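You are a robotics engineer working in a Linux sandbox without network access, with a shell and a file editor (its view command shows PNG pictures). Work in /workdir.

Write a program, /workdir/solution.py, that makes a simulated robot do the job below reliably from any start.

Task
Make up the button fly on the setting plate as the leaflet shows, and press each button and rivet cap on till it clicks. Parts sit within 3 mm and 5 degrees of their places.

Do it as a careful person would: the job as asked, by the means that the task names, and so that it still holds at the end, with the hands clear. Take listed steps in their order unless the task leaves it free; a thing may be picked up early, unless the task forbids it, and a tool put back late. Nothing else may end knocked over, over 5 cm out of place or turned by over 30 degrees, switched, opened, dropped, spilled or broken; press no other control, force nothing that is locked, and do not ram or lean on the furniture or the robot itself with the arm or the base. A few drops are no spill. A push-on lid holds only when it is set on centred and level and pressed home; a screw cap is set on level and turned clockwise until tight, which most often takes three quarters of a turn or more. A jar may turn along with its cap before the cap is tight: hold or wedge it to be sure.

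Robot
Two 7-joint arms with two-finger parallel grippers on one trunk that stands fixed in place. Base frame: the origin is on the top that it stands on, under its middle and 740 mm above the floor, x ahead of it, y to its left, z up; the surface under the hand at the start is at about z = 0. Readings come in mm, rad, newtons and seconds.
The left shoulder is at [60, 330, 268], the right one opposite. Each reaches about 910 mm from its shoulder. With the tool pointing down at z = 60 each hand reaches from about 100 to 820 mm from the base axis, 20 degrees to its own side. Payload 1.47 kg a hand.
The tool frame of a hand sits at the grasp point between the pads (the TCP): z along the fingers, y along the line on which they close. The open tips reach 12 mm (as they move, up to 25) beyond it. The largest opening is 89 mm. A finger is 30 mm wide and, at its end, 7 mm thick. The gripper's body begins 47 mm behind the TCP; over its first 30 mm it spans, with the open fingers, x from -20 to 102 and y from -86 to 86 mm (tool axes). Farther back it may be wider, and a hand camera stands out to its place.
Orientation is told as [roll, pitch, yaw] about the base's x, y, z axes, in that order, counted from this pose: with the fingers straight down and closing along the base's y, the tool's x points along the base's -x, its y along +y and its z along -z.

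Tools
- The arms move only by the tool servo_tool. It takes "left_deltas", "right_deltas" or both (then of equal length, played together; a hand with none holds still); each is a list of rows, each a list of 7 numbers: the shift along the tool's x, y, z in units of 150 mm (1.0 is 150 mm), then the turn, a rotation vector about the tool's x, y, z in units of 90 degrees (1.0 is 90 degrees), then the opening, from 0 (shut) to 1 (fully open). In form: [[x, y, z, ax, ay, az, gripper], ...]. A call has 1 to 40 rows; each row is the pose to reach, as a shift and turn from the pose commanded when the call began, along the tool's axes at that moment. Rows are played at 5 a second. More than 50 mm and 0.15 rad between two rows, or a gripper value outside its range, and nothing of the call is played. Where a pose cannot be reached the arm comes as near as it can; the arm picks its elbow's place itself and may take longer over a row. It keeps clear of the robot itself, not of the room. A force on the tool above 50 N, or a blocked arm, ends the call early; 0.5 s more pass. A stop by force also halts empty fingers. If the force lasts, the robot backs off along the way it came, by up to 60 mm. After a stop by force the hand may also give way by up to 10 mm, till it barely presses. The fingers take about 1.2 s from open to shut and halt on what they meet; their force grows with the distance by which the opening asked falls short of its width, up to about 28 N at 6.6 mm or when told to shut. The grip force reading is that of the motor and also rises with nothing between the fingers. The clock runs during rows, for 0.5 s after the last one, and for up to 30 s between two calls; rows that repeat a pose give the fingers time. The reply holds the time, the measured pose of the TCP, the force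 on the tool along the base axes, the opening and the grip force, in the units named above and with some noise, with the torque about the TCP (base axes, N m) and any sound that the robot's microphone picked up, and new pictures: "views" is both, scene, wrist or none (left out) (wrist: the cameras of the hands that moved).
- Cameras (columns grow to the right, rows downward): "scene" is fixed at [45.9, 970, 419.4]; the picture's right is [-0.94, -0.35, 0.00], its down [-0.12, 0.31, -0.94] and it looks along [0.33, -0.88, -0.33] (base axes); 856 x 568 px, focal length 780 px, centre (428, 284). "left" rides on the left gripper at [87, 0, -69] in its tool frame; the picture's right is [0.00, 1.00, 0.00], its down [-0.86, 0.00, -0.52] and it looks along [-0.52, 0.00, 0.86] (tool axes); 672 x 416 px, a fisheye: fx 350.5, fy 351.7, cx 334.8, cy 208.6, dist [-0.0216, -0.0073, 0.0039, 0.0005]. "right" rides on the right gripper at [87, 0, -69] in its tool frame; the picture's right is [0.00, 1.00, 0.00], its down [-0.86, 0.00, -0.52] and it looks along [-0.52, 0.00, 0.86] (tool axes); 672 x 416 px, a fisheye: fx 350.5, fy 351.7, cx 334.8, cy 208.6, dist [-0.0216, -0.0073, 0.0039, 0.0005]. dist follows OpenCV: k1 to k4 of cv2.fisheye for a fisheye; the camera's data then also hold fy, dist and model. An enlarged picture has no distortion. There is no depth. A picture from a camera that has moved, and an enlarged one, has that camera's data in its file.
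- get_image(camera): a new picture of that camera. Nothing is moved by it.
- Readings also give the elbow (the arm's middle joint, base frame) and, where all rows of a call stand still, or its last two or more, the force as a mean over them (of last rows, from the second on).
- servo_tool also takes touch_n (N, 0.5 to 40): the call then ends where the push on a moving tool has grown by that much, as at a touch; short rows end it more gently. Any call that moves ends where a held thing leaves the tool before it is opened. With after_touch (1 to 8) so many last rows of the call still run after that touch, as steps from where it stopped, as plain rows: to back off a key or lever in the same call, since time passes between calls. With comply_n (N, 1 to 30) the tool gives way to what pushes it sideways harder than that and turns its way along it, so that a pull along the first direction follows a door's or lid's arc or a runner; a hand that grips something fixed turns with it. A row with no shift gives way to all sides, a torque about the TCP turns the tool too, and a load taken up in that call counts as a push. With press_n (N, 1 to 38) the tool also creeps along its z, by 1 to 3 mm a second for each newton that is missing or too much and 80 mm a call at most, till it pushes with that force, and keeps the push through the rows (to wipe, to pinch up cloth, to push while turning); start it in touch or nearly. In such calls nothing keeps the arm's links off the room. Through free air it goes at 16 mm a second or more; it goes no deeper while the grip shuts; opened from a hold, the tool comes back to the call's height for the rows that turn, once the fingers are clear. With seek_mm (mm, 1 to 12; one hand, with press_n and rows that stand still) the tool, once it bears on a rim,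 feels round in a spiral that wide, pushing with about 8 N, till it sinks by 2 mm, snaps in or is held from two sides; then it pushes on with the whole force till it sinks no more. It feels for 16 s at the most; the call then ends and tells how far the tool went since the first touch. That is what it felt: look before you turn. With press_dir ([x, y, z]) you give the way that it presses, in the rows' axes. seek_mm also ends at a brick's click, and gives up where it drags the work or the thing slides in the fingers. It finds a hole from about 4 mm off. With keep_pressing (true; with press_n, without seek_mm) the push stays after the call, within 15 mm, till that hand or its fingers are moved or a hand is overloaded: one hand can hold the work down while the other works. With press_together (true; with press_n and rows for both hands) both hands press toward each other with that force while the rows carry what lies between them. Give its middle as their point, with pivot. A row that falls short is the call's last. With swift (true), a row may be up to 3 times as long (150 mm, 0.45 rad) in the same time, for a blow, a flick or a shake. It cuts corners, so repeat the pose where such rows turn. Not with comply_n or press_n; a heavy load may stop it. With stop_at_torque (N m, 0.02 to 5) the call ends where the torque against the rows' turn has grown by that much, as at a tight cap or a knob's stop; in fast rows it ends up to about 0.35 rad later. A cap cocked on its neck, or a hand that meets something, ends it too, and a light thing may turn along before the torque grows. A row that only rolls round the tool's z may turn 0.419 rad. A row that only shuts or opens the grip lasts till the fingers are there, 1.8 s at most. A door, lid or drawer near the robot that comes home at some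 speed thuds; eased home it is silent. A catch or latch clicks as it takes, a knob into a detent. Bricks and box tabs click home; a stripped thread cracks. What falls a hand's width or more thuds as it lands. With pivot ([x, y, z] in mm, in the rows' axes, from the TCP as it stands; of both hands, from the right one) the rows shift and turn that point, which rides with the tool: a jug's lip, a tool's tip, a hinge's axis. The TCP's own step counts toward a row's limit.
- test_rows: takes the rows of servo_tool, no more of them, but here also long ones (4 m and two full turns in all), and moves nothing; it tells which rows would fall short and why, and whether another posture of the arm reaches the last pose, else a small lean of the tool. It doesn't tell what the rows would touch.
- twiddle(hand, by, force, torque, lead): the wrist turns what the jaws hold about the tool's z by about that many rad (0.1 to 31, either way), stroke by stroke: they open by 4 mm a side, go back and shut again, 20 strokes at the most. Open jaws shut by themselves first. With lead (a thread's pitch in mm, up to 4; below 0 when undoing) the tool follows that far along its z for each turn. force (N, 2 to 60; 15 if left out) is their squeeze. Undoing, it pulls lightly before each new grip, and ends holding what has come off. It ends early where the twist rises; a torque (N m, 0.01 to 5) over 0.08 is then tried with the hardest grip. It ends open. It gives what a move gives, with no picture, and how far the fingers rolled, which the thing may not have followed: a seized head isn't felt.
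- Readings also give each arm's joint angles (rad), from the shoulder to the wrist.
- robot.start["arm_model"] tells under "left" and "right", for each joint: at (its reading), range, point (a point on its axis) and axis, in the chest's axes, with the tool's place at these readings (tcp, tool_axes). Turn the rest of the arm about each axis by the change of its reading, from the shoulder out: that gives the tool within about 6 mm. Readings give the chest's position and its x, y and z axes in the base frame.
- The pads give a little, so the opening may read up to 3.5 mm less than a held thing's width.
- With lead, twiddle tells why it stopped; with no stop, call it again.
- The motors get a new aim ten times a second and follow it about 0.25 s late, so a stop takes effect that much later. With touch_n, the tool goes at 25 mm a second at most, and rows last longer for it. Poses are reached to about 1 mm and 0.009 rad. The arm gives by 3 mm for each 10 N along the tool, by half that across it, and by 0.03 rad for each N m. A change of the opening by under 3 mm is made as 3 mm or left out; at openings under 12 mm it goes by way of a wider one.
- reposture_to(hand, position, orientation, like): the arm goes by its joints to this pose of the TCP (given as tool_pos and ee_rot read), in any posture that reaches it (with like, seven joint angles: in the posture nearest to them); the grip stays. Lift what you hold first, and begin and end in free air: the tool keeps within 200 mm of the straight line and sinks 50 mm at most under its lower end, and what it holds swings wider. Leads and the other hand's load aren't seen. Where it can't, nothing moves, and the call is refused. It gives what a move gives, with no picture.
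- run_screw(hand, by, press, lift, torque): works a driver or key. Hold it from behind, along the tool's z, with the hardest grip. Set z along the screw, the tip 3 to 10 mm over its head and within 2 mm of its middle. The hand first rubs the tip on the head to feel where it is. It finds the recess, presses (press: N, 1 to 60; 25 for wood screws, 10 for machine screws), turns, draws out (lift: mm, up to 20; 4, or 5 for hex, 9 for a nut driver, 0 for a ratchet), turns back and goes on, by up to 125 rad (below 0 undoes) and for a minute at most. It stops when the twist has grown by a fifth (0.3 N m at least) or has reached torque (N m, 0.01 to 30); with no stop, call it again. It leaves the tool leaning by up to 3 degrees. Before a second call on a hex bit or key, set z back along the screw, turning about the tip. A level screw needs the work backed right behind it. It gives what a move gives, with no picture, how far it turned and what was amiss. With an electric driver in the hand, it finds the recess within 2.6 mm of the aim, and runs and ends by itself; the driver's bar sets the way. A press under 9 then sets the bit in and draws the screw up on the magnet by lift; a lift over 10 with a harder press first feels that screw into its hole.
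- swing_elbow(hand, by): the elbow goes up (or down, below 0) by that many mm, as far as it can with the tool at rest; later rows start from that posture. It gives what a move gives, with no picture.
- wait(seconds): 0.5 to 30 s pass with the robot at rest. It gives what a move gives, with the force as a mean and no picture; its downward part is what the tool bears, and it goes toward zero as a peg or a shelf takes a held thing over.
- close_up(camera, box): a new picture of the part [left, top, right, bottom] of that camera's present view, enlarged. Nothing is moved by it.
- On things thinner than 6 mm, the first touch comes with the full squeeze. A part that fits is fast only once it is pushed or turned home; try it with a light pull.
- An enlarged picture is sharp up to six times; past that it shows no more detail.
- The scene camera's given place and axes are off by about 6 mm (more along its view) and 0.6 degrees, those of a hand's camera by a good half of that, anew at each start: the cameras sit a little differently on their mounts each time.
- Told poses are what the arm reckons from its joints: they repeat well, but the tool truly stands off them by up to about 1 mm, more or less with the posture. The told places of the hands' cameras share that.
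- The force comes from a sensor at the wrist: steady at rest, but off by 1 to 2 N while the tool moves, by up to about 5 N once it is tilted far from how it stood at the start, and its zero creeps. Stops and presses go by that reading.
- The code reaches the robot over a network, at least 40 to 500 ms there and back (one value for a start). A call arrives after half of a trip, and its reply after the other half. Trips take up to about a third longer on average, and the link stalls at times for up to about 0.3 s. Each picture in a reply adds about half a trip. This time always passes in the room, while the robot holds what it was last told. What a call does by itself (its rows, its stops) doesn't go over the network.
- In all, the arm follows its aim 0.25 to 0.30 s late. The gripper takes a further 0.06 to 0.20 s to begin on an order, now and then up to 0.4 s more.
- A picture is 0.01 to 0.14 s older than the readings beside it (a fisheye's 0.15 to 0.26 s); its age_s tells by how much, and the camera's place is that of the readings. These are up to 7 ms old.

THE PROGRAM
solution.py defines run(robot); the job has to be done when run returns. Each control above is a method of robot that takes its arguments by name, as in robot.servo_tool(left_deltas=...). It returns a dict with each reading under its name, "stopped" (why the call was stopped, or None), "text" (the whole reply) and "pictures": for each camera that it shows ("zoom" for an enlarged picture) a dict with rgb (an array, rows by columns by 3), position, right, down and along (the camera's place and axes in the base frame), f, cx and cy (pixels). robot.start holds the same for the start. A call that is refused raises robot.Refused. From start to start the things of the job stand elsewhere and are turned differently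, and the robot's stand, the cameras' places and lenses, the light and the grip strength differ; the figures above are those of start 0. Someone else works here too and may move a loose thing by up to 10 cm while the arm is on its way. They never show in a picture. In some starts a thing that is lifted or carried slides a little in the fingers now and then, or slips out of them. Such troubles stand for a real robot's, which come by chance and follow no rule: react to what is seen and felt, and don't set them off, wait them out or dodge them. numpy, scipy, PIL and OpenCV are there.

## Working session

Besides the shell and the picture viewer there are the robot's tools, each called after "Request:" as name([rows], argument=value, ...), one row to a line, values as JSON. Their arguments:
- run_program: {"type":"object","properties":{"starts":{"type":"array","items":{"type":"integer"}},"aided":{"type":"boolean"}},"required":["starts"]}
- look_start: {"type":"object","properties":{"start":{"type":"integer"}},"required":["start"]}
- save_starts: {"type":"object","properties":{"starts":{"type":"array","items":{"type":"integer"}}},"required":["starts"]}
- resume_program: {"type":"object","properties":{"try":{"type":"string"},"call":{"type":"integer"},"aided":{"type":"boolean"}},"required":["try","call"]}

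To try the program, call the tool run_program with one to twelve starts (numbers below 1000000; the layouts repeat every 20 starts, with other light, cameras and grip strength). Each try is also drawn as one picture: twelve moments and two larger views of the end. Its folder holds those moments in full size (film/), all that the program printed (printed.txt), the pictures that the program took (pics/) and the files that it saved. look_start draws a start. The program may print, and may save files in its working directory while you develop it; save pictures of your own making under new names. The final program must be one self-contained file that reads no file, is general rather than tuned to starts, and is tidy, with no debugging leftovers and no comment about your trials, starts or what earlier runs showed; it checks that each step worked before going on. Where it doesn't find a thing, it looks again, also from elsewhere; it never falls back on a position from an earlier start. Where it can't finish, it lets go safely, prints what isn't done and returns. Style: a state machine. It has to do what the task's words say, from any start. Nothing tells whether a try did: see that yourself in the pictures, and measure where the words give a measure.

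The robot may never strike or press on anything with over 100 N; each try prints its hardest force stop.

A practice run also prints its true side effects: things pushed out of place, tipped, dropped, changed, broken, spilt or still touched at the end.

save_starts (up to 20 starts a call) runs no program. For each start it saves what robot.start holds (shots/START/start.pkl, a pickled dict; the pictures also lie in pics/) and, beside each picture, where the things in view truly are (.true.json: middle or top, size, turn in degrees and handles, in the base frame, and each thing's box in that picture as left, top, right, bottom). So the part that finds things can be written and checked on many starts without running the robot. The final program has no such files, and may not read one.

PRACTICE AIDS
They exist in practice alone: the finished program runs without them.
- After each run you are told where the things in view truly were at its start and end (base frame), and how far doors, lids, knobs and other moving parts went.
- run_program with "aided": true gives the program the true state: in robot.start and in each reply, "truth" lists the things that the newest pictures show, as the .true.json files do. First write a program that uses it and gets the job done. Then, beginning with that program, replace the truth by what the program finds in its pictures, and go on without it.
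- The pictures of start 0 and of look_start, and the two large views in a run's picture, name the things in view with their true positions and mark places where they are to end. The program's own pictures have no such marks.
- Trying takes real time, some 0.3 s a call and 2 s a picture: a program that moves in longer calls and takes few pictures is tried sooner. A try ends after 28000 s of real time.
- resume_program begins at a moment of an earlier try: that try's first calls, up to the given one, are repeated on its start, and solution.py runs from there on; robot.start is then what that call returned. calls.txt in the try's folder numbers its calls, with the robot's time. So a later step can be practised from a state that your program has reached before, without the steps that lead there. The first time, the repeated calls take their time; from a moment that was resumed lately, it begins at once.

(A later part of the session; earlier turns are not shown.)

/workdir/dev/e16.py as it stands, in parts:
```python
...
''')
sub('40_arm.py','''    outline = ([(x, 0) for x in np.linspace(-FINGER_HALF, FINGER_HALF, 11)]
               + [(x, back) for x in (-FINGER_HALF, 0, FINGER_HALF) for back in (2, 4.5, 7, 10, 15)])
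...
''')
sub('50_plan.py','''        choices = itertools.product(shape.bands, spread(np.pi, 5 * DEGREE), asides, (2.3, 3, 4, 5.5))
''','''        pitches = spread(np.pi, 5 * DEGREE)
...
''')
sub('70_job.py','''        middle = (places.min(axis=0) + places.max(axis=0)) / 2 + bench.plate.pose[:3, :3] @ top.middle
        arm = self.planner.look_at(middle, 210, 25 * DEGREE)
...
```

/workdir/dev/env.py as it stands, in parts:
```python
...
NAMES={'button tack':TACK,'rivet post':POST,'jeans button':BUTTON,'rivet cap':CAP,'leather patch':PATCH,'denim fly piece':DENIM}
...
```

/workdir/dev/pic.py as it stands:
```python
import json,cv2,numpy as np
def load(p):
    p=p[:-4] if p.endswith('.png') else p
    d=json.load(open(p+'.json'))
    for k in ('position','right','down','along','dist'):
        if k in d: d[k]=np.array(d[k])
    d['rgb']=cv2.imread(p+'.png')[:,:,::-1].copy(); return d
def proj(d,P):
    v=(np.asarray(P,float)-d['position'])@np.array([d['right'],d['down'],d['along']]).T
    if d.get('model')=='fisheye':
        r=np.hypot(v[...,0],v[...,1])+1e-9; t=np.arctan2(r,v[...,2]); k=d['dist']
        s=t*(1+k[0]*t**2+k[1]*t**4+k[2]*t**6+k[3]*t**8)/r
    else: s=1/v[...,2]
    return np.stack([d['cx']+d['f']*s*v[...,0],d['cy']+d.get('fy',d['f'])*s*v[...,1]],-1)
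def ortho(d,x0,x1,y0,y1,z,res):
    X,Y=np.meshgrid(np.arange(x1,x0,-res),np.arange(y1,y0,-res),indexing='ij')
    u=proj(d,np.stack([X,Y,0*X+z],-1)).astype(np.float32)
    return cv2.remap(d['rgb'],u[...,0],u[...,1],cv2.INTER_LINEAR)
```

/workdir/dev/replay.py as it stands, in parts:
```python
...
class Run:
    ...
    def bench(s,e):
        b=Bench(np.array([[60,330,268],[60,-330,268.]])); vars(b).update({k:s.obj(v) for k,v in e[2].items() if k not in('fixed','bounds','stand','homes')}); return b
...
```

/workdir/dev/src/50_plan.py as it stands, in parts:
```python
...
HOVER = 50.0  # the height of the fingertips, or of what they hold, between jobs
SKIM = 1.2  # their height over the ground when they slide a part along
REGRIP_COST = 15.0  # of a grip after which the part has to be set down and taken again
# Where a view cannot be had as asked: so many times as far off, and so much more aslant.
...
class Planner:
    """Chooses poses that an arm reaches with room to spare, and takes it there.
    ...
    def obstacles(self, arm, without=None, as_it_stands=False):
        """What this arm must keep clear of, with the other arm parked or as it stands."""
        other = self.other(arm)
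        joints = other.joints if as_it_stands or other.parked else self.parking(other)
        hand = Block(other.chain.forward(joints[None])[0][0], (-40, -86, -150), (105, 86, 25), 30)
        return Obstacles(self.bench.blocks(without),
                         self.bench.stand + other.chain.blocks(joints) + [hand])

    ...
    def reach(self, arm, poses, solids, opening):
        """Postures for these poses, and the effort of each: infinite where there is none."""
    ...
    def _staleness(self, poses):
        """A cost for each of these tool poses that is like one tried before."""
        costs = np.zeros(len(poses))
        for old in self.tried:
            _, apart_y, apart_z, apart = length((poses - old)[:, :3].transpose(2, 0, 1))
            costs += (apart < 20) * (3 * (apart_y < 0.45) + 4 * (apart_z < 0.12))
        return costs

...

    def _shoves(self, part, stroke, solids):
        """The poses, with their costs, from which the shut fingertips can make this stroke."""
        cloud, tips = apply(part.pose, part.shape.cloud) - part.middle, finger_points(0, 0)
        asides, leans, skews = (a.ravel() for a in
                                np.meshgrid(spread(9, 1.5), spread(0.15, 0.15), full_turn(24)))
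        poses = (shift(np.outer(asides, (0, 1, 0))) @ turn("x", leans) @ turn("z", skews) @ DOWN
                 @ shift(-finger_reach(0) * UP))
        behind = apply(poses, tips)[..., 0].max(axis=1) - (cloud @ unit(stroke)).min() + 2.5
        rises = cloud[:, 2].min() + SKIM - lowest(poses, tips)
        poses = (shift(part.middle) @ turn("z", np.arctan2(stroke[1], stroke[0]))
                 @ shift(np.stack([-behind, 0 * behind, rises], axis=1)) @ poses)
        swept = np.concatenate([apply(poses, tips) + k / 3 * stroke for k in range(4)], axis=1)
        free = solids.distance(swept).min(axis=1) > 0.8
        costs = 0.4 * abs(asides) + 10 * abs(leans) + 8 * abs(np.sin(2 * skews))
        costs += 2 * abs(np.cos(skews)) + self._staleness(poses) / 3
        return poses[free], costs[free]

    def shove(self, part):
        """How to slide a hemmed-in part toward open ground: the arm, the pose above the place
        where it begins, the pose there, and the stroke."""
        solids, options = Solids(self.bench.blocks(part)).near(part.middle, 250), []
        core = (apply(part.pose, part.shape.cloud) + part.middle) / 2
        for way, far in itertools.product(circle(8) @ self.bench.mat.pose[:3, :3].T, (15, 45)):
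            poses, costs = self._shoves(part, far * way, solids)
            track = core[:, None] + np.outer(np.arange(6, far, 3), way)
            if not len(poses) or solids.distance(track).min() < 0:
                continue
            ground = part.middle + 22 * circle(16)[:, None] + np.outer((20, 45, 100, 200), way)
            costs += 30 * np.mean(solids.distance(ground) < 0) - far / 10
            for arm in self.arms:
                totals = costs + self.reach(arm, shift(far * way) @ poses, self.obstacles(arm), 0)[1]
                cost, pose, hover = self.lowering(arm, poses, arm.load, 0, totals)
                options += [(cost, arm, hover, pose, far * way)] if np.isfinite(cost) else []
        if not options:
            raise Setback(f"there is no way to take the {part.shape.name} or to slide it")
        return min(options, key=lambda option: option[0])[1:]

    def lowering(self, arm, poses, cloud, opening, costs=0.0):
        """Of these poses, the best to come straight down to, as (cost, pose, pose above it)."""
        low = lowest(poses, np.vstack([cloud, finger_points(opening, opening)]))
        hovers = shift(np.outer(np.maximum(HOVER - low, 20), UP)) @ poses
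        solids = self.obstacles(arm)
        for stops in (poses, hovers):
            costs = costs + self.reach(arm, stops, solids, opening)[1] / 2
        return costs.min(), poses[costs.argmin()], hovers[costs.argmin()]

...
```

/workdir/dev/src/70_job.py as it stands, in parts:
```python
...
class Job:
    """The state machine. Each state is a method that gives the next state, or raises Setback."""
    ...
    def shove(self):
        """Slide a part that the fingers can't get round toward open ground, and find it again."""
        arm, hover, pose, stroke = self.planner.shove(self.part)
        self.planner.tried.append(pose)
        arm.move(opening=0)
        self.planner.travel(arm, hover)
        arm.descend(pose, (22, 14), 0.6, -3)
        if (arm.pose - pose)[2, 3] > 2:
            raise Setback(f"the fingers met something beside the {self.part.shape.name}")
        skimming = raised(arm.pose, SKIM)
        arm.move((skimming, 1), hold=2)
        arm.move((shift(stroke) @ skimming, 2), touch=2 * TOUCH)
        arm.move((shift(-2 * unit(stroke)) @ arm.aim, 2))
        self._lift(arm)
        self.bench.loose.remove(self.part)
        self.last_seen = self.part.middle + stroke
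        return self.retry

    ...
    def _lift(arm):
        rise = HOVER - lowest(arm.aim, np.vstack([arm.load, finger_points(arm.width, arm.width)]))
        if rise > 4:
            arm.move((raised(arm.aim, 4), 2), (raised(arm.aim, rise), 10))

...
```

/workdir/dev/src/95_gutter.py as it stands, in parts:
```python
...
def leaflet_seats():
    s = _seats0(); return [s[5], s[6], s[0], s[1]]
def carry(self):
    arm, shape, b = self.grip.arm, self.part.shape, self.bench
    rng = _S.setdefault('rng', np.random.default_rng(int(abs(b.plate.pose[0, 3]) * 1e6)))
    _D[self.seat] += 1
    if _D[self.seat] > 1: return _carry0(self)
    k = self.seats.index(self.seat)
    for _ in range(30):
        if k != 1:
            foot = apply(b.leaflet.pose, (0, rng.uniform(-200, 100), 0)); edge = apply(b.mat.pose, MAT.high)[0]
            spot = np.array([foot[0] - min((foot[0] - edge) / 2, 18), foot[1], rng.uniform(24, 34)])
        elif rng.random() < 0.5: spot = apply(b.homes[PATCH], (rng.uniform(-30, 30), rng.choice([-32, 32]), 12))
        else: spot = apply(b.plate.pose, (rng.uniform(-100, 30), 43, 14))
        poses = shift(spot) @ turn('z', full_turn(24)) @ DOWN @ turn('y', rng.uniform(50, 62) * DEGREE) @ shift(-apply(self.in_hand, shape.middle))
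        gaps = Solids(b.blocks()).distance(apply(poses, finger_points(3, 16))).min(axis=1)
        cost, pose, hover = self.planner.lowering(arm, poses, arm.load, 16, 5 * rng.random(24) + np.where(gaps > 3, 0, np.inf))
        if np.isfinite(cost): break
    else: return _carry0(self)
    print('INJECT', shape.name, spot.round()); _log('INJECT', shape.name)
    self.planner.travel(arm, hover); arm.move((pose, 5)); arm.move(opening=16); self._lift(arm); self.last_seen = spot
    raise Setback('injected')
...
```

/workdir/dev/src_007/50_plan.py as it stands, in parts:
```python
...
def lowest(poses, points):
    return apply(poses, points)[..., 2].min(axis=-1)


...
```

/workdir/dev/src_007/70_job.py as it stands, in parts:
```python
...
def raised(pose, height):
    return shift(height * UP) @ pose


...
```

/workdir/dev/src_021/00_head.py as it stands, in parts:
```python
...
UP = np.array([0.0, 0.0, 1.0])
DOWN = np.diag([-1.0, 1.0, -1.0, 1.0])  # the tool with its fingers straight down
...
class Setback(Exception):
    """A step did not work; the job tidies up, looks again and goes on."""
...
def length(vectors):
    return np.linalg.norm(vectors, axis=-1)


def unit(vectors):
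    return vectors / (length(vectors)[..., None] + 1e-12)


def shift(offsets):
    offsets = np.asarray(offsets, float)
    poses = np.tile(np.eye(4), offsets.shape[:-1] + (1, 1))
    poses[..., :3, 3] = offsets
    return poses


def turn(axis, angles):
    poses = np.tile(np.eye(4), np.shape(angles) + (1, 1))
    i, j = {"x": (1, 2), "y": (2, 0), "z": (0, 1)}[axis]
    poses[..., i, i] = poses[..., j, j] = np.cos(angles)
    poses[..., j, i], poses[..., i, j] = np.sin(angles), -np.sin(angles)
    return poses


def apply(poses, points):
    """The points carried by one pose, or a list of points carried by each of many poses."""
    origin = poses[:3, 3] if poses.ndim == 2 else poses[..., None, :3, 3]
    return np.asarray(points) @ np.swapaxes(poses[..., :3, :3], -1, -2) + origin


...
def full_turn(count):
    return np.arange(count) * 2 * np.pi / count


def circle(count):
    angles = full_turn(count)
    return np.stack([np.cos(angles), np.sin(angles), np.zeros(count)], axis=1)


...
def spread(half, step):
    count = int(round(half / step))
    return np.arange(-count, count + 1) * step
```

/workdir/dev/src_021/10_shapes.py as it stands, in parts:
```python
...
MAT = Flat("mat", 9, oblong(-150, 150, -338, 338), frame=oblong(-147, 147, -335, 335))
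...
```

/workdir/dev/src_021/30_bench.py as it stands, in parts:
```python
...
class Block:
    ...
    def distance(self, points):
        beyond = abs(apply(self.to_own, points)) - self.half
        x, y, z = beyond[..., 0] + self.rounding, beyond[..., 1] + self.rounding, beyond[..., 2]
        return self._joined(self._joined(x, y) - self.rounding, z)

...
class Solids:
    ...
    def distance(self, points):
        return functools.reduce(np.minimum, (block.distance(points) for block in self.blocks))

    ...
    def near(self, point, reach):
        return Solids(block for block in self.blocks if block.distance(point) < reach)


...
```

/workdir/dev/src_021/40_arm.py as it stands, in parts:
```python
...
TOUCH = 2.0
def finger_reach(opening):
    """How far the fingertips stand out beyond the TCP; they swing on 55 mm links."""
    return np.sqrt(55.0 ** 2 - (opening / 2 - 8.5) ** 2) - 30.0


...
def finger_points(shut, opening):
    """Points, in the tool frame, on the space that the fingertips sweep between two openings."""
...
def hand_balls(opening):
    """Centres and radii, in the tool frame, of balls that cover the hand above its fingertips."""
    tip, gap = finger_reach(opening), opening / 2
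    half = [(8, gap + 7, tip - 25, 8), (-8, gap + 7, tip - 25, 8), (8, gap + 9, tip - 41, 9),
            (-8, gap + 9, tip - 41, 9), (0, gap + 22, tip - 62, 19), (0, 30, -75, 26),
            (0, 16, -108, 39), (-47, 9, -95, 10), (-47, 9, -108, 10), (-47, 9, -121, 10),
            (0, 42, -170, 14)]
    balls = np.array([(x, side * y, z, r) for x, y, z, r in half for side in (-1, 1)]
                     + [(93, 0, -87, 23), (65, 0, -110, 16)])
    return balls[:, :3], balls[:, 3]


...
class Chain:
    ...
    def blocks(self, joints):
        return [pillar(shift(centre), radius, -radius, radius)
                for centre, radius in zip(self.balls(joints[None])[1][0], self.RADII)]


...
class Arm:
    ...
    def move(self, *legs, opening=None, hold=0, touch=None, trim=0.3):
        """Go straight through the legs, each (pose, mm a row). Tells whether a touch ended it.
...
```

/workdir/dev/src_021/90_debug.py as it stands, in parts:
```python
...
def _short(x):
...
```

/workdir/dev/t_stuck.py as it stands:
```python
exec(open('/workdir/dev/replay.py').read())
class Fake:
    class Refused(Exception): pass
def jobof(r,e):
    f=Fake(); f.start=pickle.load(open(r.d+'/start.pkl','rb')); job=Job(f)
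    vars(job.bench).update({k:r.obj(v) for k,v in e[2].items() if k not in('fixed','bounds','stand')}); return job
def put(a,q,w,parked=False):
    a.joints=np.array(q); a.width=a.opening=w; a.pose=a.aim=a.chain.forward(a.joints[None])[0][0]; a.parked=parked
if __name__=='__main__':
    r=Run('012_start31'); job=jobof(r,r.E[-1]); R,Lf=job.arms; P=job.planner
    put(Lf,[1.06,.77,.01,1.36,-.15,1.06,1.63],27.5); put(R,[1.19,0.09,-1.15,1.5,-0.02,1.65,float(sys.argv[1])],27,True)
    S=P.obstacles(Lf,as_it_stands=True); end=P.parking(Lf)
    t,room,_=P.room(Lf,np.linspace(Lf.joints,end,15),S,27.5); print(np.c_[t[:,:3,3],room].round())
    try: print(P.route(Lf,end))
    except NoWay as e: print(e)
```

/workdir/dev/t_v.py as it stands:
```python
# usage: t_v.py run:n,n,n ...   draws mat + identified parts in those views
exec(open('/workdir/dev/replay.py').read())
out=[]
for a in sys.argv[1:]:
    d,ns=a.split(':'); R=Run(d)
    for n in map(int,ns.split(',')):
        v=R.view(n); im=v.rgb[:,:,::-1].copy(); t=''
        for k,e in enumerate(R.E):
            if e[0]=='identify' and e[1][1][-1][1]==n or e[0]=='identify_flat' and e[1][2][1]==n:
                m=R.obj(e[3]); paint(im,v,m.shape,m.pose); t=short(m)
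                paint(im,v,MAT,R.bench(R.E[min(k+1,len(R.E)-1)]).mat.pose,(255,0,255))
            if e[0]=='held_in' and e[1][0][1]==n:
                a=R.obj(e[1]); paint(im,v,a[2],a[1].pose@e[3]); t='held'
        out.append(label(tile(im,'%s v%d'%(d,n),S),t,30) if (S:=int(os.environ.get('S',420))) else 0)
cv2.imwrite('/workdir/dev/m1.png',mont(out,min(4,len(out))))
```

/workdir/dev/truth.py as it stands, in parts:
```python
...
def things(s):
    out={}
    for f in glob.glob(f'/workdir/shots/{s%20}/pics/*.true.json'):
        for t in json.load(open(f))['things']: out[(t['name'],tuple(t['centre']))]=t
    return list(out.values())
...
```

```bash
cd /workdir/dev; cat env.py; cat t_leaf.py | head -40; S=600 python t_v.py 022_start0:40,48 022_start1:46; cat > t_lf.py <<'E'
exec(open('/workdir/dev/replay.py').read())
for d in ('022_start0','022_start1','022_start10','022_start2','022_start6','022_start9','022_start18'):
    R=Run(d); b=R.bench(R.E[-1])
    print(d,'leaflet',b.leaflet.pose[:3,3].round(1),'yaw',round(np.degrees(np.arctan2(-b.leaflet.pose[0,1],b.leaflet.pose[1,1])),2),'mat edge',apply(b.mat.pose,MAT.high).round(1))
    for t in things(R.start):
        if t['name'] not in NAMES and ('leaf' in t['name'] or 'mat' in t['name']): print('   ',{k:v for k,v in t.items() if k!='box'})
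E
python t_lf.py
```

```text
import sys,pickle,time,glob,json,os; sys.path.insert(0,'/workdir/dev')
for f in sorted(glob.glob('/workdir/dev/src/[0-7]*.py')): exec(compile(open(f).read(),f,'exec'))
from pic import load; from mont import mont; from truth import things
np.set_printoptions(suppress=True,precision=2,linewidth=200)
class No:
    blocks=[]
    def hide(s,e,p): return np.zeros(p.shape[:-1],bool)
def paint(im,v,shape,pose,col=(0,255,0)):
    P,t,w=shape.outline(pose,v.eye)
    for u in v.pixels(P[v.sees(P)]): cv2.circle(im,tuple((u*16).astype(int).tolist()),14,col,-1,16,4)
    return im
def draw(v,shape,pose,size=280):
    im=paint(v.rgb[:,:,::-1].copy(),v,shape,pose)
    return cv2.getRectSubPix(im,(size,size),tuple(v.pixels(apply(pose,shape.middle)))) if size else im
NAMES={'button tack':TACK,'rivet post':POST,'jeans button':BUTTON,'rivet cap':CAP,'leather patch':PATCH,'denim fly piece':DENIM}
def corner(s):
    p=[t for t in things(s) if t['name']=='leather patch'][0]['centre']; return np.array([p[0]-94,p[1]+271.4,21])
exec(open('/workdir/dev/replay.py').read())
out=[]
for d in sorted(sum((glob.glob('/workdir/runs/%s'%a) for a in sys.argv[1:]),[])):
    R=Run(d.split('/')[-1]); b=R.bench(R.E[-1]); c=b.plate.pose
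    if os.environ.get('NEW'):
        e=R.events('find_furniture')[-1]; arm=R.obj(e[1][0]); v=R.view(1); v.camera=shift(arm.bias)@e[1][1][1]@arm.mount; v.eye=v.camera[:3,3]
        arm.view=lambda *a:v; t0=time.time(); ok=Finder(b,None).find_furniture(arm,None); print(ok,'%.1fs'%(time.time()-t0),end=' ')
    print(d[-11:],'mat',(b.mat.pose-c)[:3,3]-(-6,-73,-12),'leaflet',(b.leaflet.pose-c)[:3,3],'%.1f'%np.degrees(yaw_of(b.leaflet.pose)))
    v=R.view(1); im=v.rgb[:,:,::-1].copy(); v.screens=No(); paint(im,v,LEAFLET,b.leaflet.pose); out.append(label(cv2.resize(im,None,fx=.6,fy=.6,interpolation=cv2.INTER_AREA),d[-7:]))
cv2.imwrite('/workdir/dev/m1.png',mont(out[-12:],4))
022_start0 leaflet [487.1 158.8   2. ] yaw -0.19 mat edge [458.  496.6   9. ]
022_start1 leaflet [535.   32.8   2. ] yaw -0.45 mat edge [505.1 447.7   9. ]
022_start10 leaflet [546.  159.5   2. ] yaw -0.33 mat edge [508.3 447.5   9. ]
022_start2 leaflet [485.4 117.1   2. ] yaw 0.87 mat edge [460.4 497.3   9. ]
022_start6 leaflet [493.2 144.1   2. ] yaw -1.68 mat edge [459.4 497.3   9.1]
022_start9 leaflet [551.8 194.1   2. ] yaw 0.61 mat edge [510.  449.3   9. ]
022_start18 leaflet [541.6 144.8   2. ] yaw 1.18 mat edge [508.3 448.3   9. ]
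```

View /workdir/dev/m1.png

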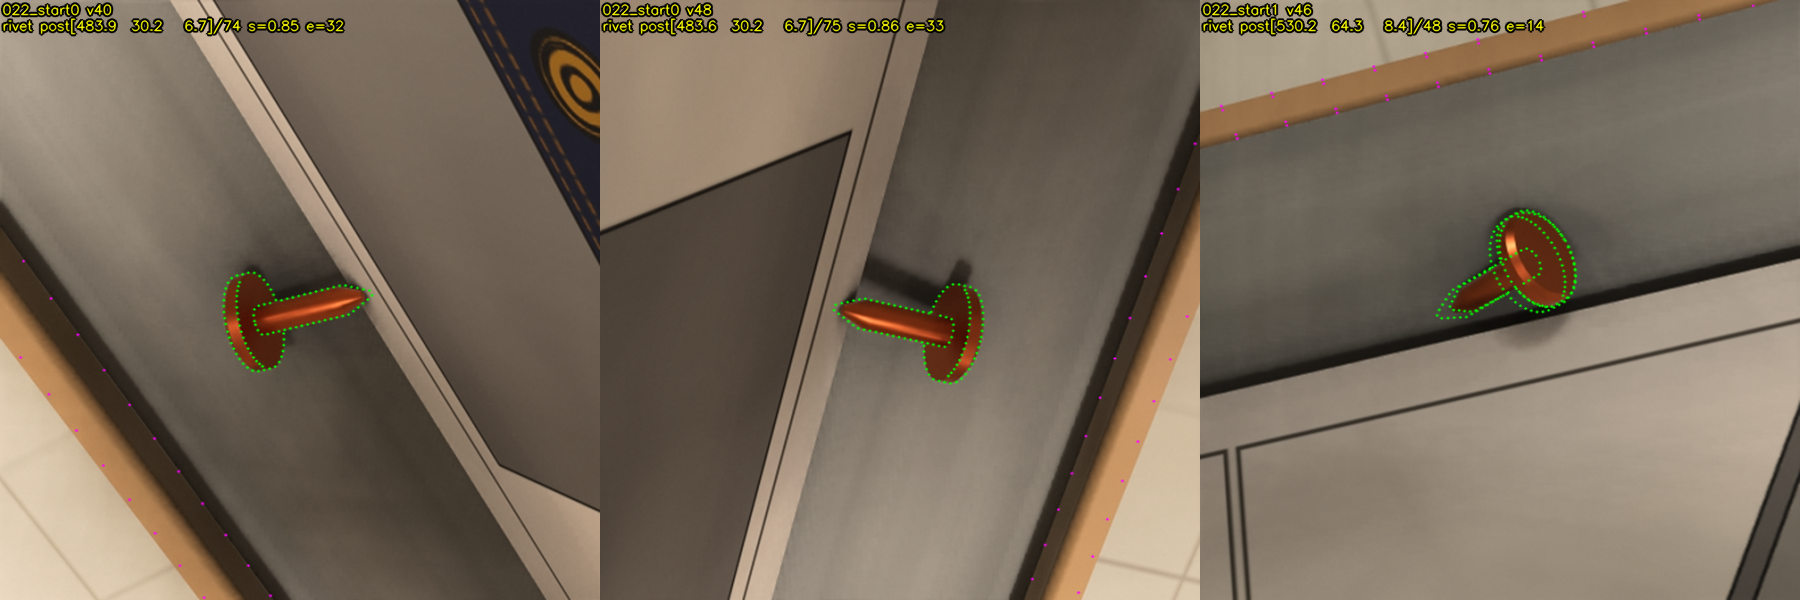

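```bash
cd /workdir; for s in 0 1 10 2 6 9 18; do echo "=== $s"; awk '/ SHOVE/{p=1} / RECOVER| RETRY/{p=0} p' runs/022_start$s/log.txt | grep "stopped in\|SETBACK" | grep -v "no way" | cut -c1-130; done; grep -n "stopped in row 16" runs/022_start0/calls.txt | head; sed -n '112,115p' runs/022_start0/calls.txt | cut -c1-400
```

```text
=== 0
 182.4         #113 servo_ right [474.3  53.6  31.3] rot [-0.002, -0.005, -1.571] F [0.4, 0.1, 0.0] w 0.0 stopped in row 16 (right
 182.4   SETBACK shove the fingers met something beside the rivet post
 223.9         #137 servo_ right [475.1  53.   24.5] rot [-0.148, -0.001, 1.57] F [-0.8, -0.6, 0.6] w 0.0 stopped in row 29 (right
=== 1
 162.4         #107 servo_ right [523.5  39.9  33.1] rot [-0.002, -0.003, -1.576] F [-0.6, -0.3, -0.1] w 0.0 stopped in row 13 (ri
 162.4   SETBACK shove the fingers met something beside the rivet post
 208.8         #134 servo_ left [523.16  41.11  24.9 ] rot [-0.15, 0.0, 1.571] F [-0.1, -0.4, 0.6] w 0.0 stopped in row 28 (left h
=== 10
 322.1         #177 servo_ right [525.4  35.5  25.5] rot [0.0, 0.0, -0.004] F [-0.4, -0.3, 0.5] w 0.0 stopped in row 28 (right han
 381.8         #205 servo_ right [526.6  76.2  25.6] rot [0.002, -0.005, 0.003] F [-0.3, 0.2, 0.6] w 0.0 stopped in row 29 (right 
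 435.2         #231 servo_ right [526.3 150.7  24.5] rot [0.002, -0.005, 0.009] F [-0.8, -0.1, 0.8] w 0.0 stopped in row 29 (right
 442.8         #233 servo_ right [526.7 105.9  27.2] rot [0.002, -0.007, 0.008] F [-0.6, 0.6, 2.9] w 0.0 stopped in row 23 (right 
 489.8         #257 servo_ right [523.4 123.6  25.2] rot [0.007, -0.001, -1.572] F [1.1, 0.1, -0.5] w 0.0 stopped in row 26 (right
 496.3         #259 servo_ right [523.2  88.8  28.1] rot [0.007, -0.004, -1.574] F [-0.6, 0.1, 2.9] w 0.0 stopped in row 19 (right
 544.5         #282 servo_ right [527.   55.2  24.8] rot [0.003, 0.003, 0.002] F [-0.3, -0.3, 1.0] w 0.0 stopped in row 28 (right 
 597.1         #308 servo_ right [526.   96.4  25.1] rot [-0.002, 0.005, 0.009] F [-0.1, 0.0, 0.4] w 0.0 stopped in row 29 (right 
 651.0         #333 servo_ right [521.8 179.6  25.5] rot [0.0, -0.002, -1.571] F [-0.2, 0.1, 0.4] w 0.0 stopped in row 27 (right h
 657.6         #335 servo_ right [521.9 142.8  27.8] rot [0.002, -0.004, -1.571] F [0.0, -0.4, 2.7] w 0.0 stopped in row 21 (right
 706.1         #361 servo_ right [526.2 143.2  24.2] rot [-0.005, -0.002, 0.004] F [-0.5, -0.1, 0.6] w 0.0 stopped in row 28 (righ
 712.5         #363 servo_ right [526.4 107.9  27.1] rot [-0.007, -0.002, 0.003] F [-0.3, 0.2, 1.6] w 0.0 stopped in row 20 (right
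 755.6         #387 servo_ right [525.4  73.7  32.9] rot [-0.148, -0.005, -1.567] F [-1.2, -0.5, 0.3] w 0.0 stopped in row 15 (rig
 755.6   SETBACK shove the fingers met something beside the rivet post
 804.3         #412 servo_ right [528.4 116.   30.9] rot [-0.002, 0.151, 0.003] F [-0.2, -0.3, 0.9] w 0.0 stopped in row 23 (right
 804.3   SETBACK shove the fingers met something beside the rivet post
 852.3         #437 servo_ right [522.5 115.9  26.1] rot [0.0, -0.15, -0.003] F [0.0, -0.6, 0.5] w 0.0 stopped in row 29 (right ha
 859.1         #439 servo_ right [523.4  76.1  28.6] rot [0.0, -0.15, -0.003] F [-0.1, -0.6, 2.5] w 0.0 stopped in row 22 (right h
=== 2
=== 6
=== 9
=== 18
112 178.6 s servo_tool
113 182.4 s servo_tool
114 183.5 s wait
115 184.7 s wait
```

View /workdir/start0/pics/000_scene.png

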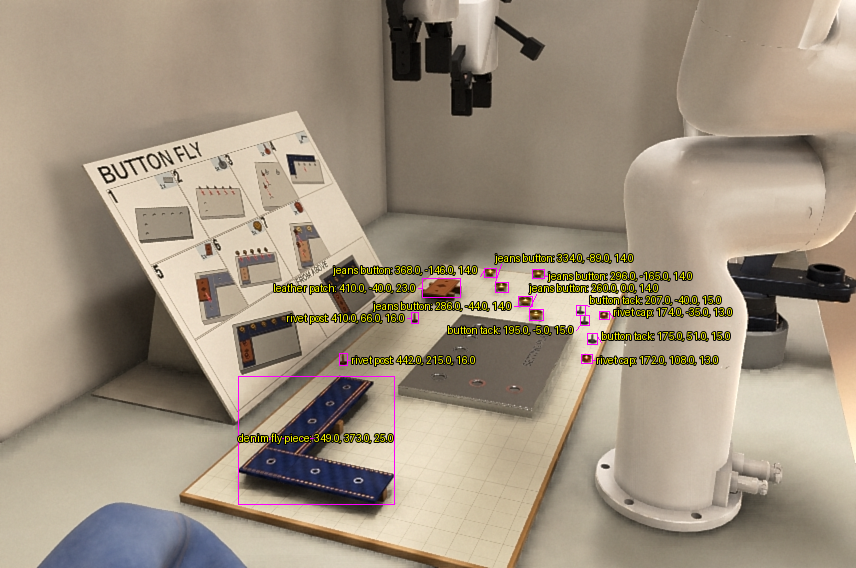

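```bash
cd /workdir/dev; cat ed.py; cat > e19.py <<'E'
import re
def sub(f,a,b):
    p='/workdir/dev/src/'+f; s=open(p).read(); assert s.count(a)==1,(f,a,s.count(a)); open(p,'w').write(s.replace(a,b))
def between(f,a,b,new):
    p='/workdir/dev/src/'+f; s=open(p).read(); i=s.index(a); j=s.index(b,i); open(p,'w').write(s[:i]+new+s[j:])
sub('40_arm.py','(0, gap + 22, tip - 62, 19)','(0, gap + 28, tip - 62, 19)')
sub('50_plan.py','SKIM = 1.2  # their height over the ground when they slide a part along\n','')
between('50_plan.py','    def _shoves(','    def lowering(','''    def _shoves(self, part, stroke, solids):
        """The poses, with their costs, from which the shut fingertips can make this stroke."""
        cloud, tips = apply(part.pose, part.shape.cloud) - part.middle, finger_points(0, 0)
        asides, leans, skews = (a.ravel() for a in
                                np.meshgrid(spread(12, 1.5), spread(0.15, 0.15), full_turn(24)))
        poses = (shift(np.outer(asides, (0, 1, 0))) @ turn("x", leans) @ turn("z", skews) @ DOWN
                 @ shift(-finger_reach(0) * UP))
        behind = apply(poses, tips)[..., 0].max(axis=1) - (cloud @ unit(stroke)).min() + 4
        rises = cloud[:, 2].min() + 3 - lowest(poses, tips)
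        poses = (shift(part.middle) @ turn("z", np.arctan2(stroke[1], stroke[0]))
                 @ shift(np.stack([-behind, 0 * behind, rises], axis=1)) @ poses)
        costs = 0.4 * abs(asides) + 10 * abs(leans) + 4 * abs(np.sin(2 * skews))
        costs += 3 * abs(np.cos(skews)) + self._staleness(poses)
        for way in np.linspace(0, stroke, 2 + int(length(stroke) / 12)):
            free = solids.distance(apply(poses, tips) + way).min(axis=1) > 2
            poses, costs = poses[free], costs[free]
        return raised(poses, -3), costs

    def shove(self, part):
        """How to slide a hemmed-in part out to open ground: the arm, the pose above the place
        where it begins, the pose there, and the stroke."""
        solids, options = Solids(self.bench.blocks(part)).near(part.middle, 300), []
        ways = circle(8) @ self.bench.mat.pose[:3, :3].T
        for stroke in np.vstack([far * ways for far in (25, 70, 130, 190, 260)]):
            poses, costs = self._shoves(part, stroke, solids)
            if not len(poses) or solids.distance(part.middle + stroke) < 0:
                continue
            hemmed = solids.distance(part.middle + stroke + 25 * circle(16)) < 0
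            costs += 12 * (hemmed & np.roll(hemmed, 8)).any() + 12 * hemmed.mean()
            for arm in self.arms:
                efforts = self.reach(arm, shift(stroke) @ poses, self.obstacles(arm), 0)[1]
                cost, pose, hover = self.lowering(arm, poses, arm.load, 0, costs + efforts)
                if np.isfinite(cost):
                    options.append((cost + length(stroke) / 100, arm, hover, pose, stroke))
        if not options:
            raise Setback(f"there is no way to take the {part.shape.name} or to slide it")
        return min(options, key=lambda option: option[0])[1:]

''')
between('70_job.py','        skimming = raised(','        self._lift(arm)\n        self.bench.loose.remove(self.part)','''        arm.move((shift(stroke) @ arm.aim, max(2, length(stroke) / 38)), touch=3 * TOUCH)
        arm.move((shift(UP - 3 * unit(stroke)) @ arm.aim, 2))
''')
sub('70_job.py','self.last_seen = self.part.middle + stroke','self.last_seen = arm.pose[:3, 3]')
sub('70_job.py',"can't get round toward open ground","can't get round out to open ground")
sub('95_gutter.py','return [s[5], s[6], s[0], s[1]]','''return [s[5], s[6], s[0], s[1]] + s[2:5] + s[7:]
_tick0 = Job.tick_off
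def tick_off(self):
    nxt = _tick0(self); print('seated', self.seat.shape.name)
    return self.finish if len(self.bench.fitted) == 4 else nxt
Job.tick_off = tick_off
_shove0 = Planner.shove
def _shove(self, part):
    t = time.time(); r = _shove0(self, part); print('shove', _short(part), r[0].side, r[3].round(), '%.0fs' % (time.time() - t)); return r
Planner.shove = _shove''')
sub('95_gutter.py','if k != 1:','if True:')
E
python e19.py && cat t_gut.py
```

```text
def sub(f,a,b):
    p='/workdir/dev/src/'+f; s=open(p).read(); assert s.count(a)==1,(f,a,s.count(a)); open(p,'w').write(s.replace(a,b))
def between(f,a,b,new):
    "replace from the start of a up to (not including) b"
    p='/workdir/dev/src/'+f; s=open(p).read(); assert s.count(a)==1,(f,a,s.count(a)); i=s.index(a); j=s.index(b,i+1) if b else len(s); open(p,'w').write(s[:i]+new+s[j:])
exec(open('/workdir/dev/t_stuck.py').read().split("if __name__")[0])
R=Run('017_start86'); e=[e for e in R.events('_best_grip') if e[1][0][0][1]=='rivet post'][0]
job=jobof(R,e); b=job.bench; b.loose=[p for p in b.loose if p.shape is not POST]; job.seat=job.seats[5]
L=b.leaflet.pose
for x in (467,474,483):
  for yaw in (0,20,45,90,135,180):
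    pose=turn('z',yaw*DEGREE)@turn('y',110.6*DEGREE)@shift(-POST.middle); pose=shift((x,14,-lowest(pose,POST.cloud)))@pose
    part=Part(POST,pose); t=time.time(); g=job._best_grip([part]); t1=time.time()
    if g: s='%s w%2d l%2.0f c%2.0f'%(g.arm.side[0],g.width,tilt_of(g.pose@DOWN)/DEGREE,g.cost)
    else:
        try: a,h,p,st=job.planner.shove(part); s='shove %s %s yaw %.0f lean %.0f %s'%(a.side,apply(p,finger_reach(0)*UP),yaw_of(p@DOWN)/DEGREE,tilt_of(p@DOWN)/DEGREE,st)
        except Setback as e: s=str(e)
    print(x,yaw,s,'%.1fs %.1fs'%(t1-t,time.time()-t1),flush=True)
```

```bash
cd /workdir/dev; grep -c SKIM src/*.py | grep -v ":0"; timeout 500 python t_gut.py; awk 'length>100{print FILENAME": "FNR}' src/[0-7]*.py
```

```text
467 0 shove right [471.49  38.     0.  ] yaw 90 lean 0 [   0.07 -260.      0.03] 1.7s 7.5s
467 20 shove right [471.49  35.94   0.  ] yaw 90 lean 0 [   0.07 -260.      0.03] 1.1s 6.9s
467 45 shove right [471.49  37.86   0.  ] yaw 90 lean 0 [   0.07 -260.      0.03] 1.1s 7.1s
467 90 shove right [471.49  39.66   0.  ] yaw 90 lean 0 [   0.07 -260.      0.03] 1.1s 7.6s
467 135 shove right [471.49  37.86   0.  ] yaw 90 lean 0 [   0.07 -260.      0.03] 1.2s 7.7s
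467 180 r w10 l46 c47 1.3s 0.0s
474 0 r w10 l19 c47 0.9s 0.0s
474 20 shove right [472.49  35.94   0.  ] yaw 90 lean 0 [   0.07 -260.      0.03] 0.8s 7.8s
474 45 shove right [472.49  37.86   0.  ] yaw 90 lean 0 [   0.07 -260.      0.03] 1.0s 10.6s
474 90 shove right [472.49  39.66   0.  ] yaw 90 lean 0 [   0.07 -260.      0.03] 1.2s 10.5s
474 135 shove right [472.49  37.86   0.  ] yaw 90 lean 0 [   0.07 -260.      0.03] 1.1s 10.0s
474 180 r w10 l46 c48 1.3s 0.0s
483 0 r w10 l44 c54 1.1s 0.0s
483 20 r w10 l49 c59 1.1s 0.0s
483 45 shove right [479.99  37.86   1.05] yaw 90 lean 9 [   0.07 -260.      0.03] 1.1s 11.7s
483 90 shove right [479.99  39.66   1.05] yaw 90 lean 9 [   0.07 -260.      0.03] 1.3s 11.3s
483 135 shove right [479.99  37.86   1.05] yaw 90 lean 9 [   0.07 -260.      0.03] 1.1s 11.2s
483 180 shove right [479.99  38.     1.05] yaw 90 lean 9 [   0.07 -260.      0.03] 1.1s 10.1s
```

```bash
cd /workdir/dev; ./build.sh 90_debug.py 95_gutter.py
```

```text
2271 /workdir/solution.py
```

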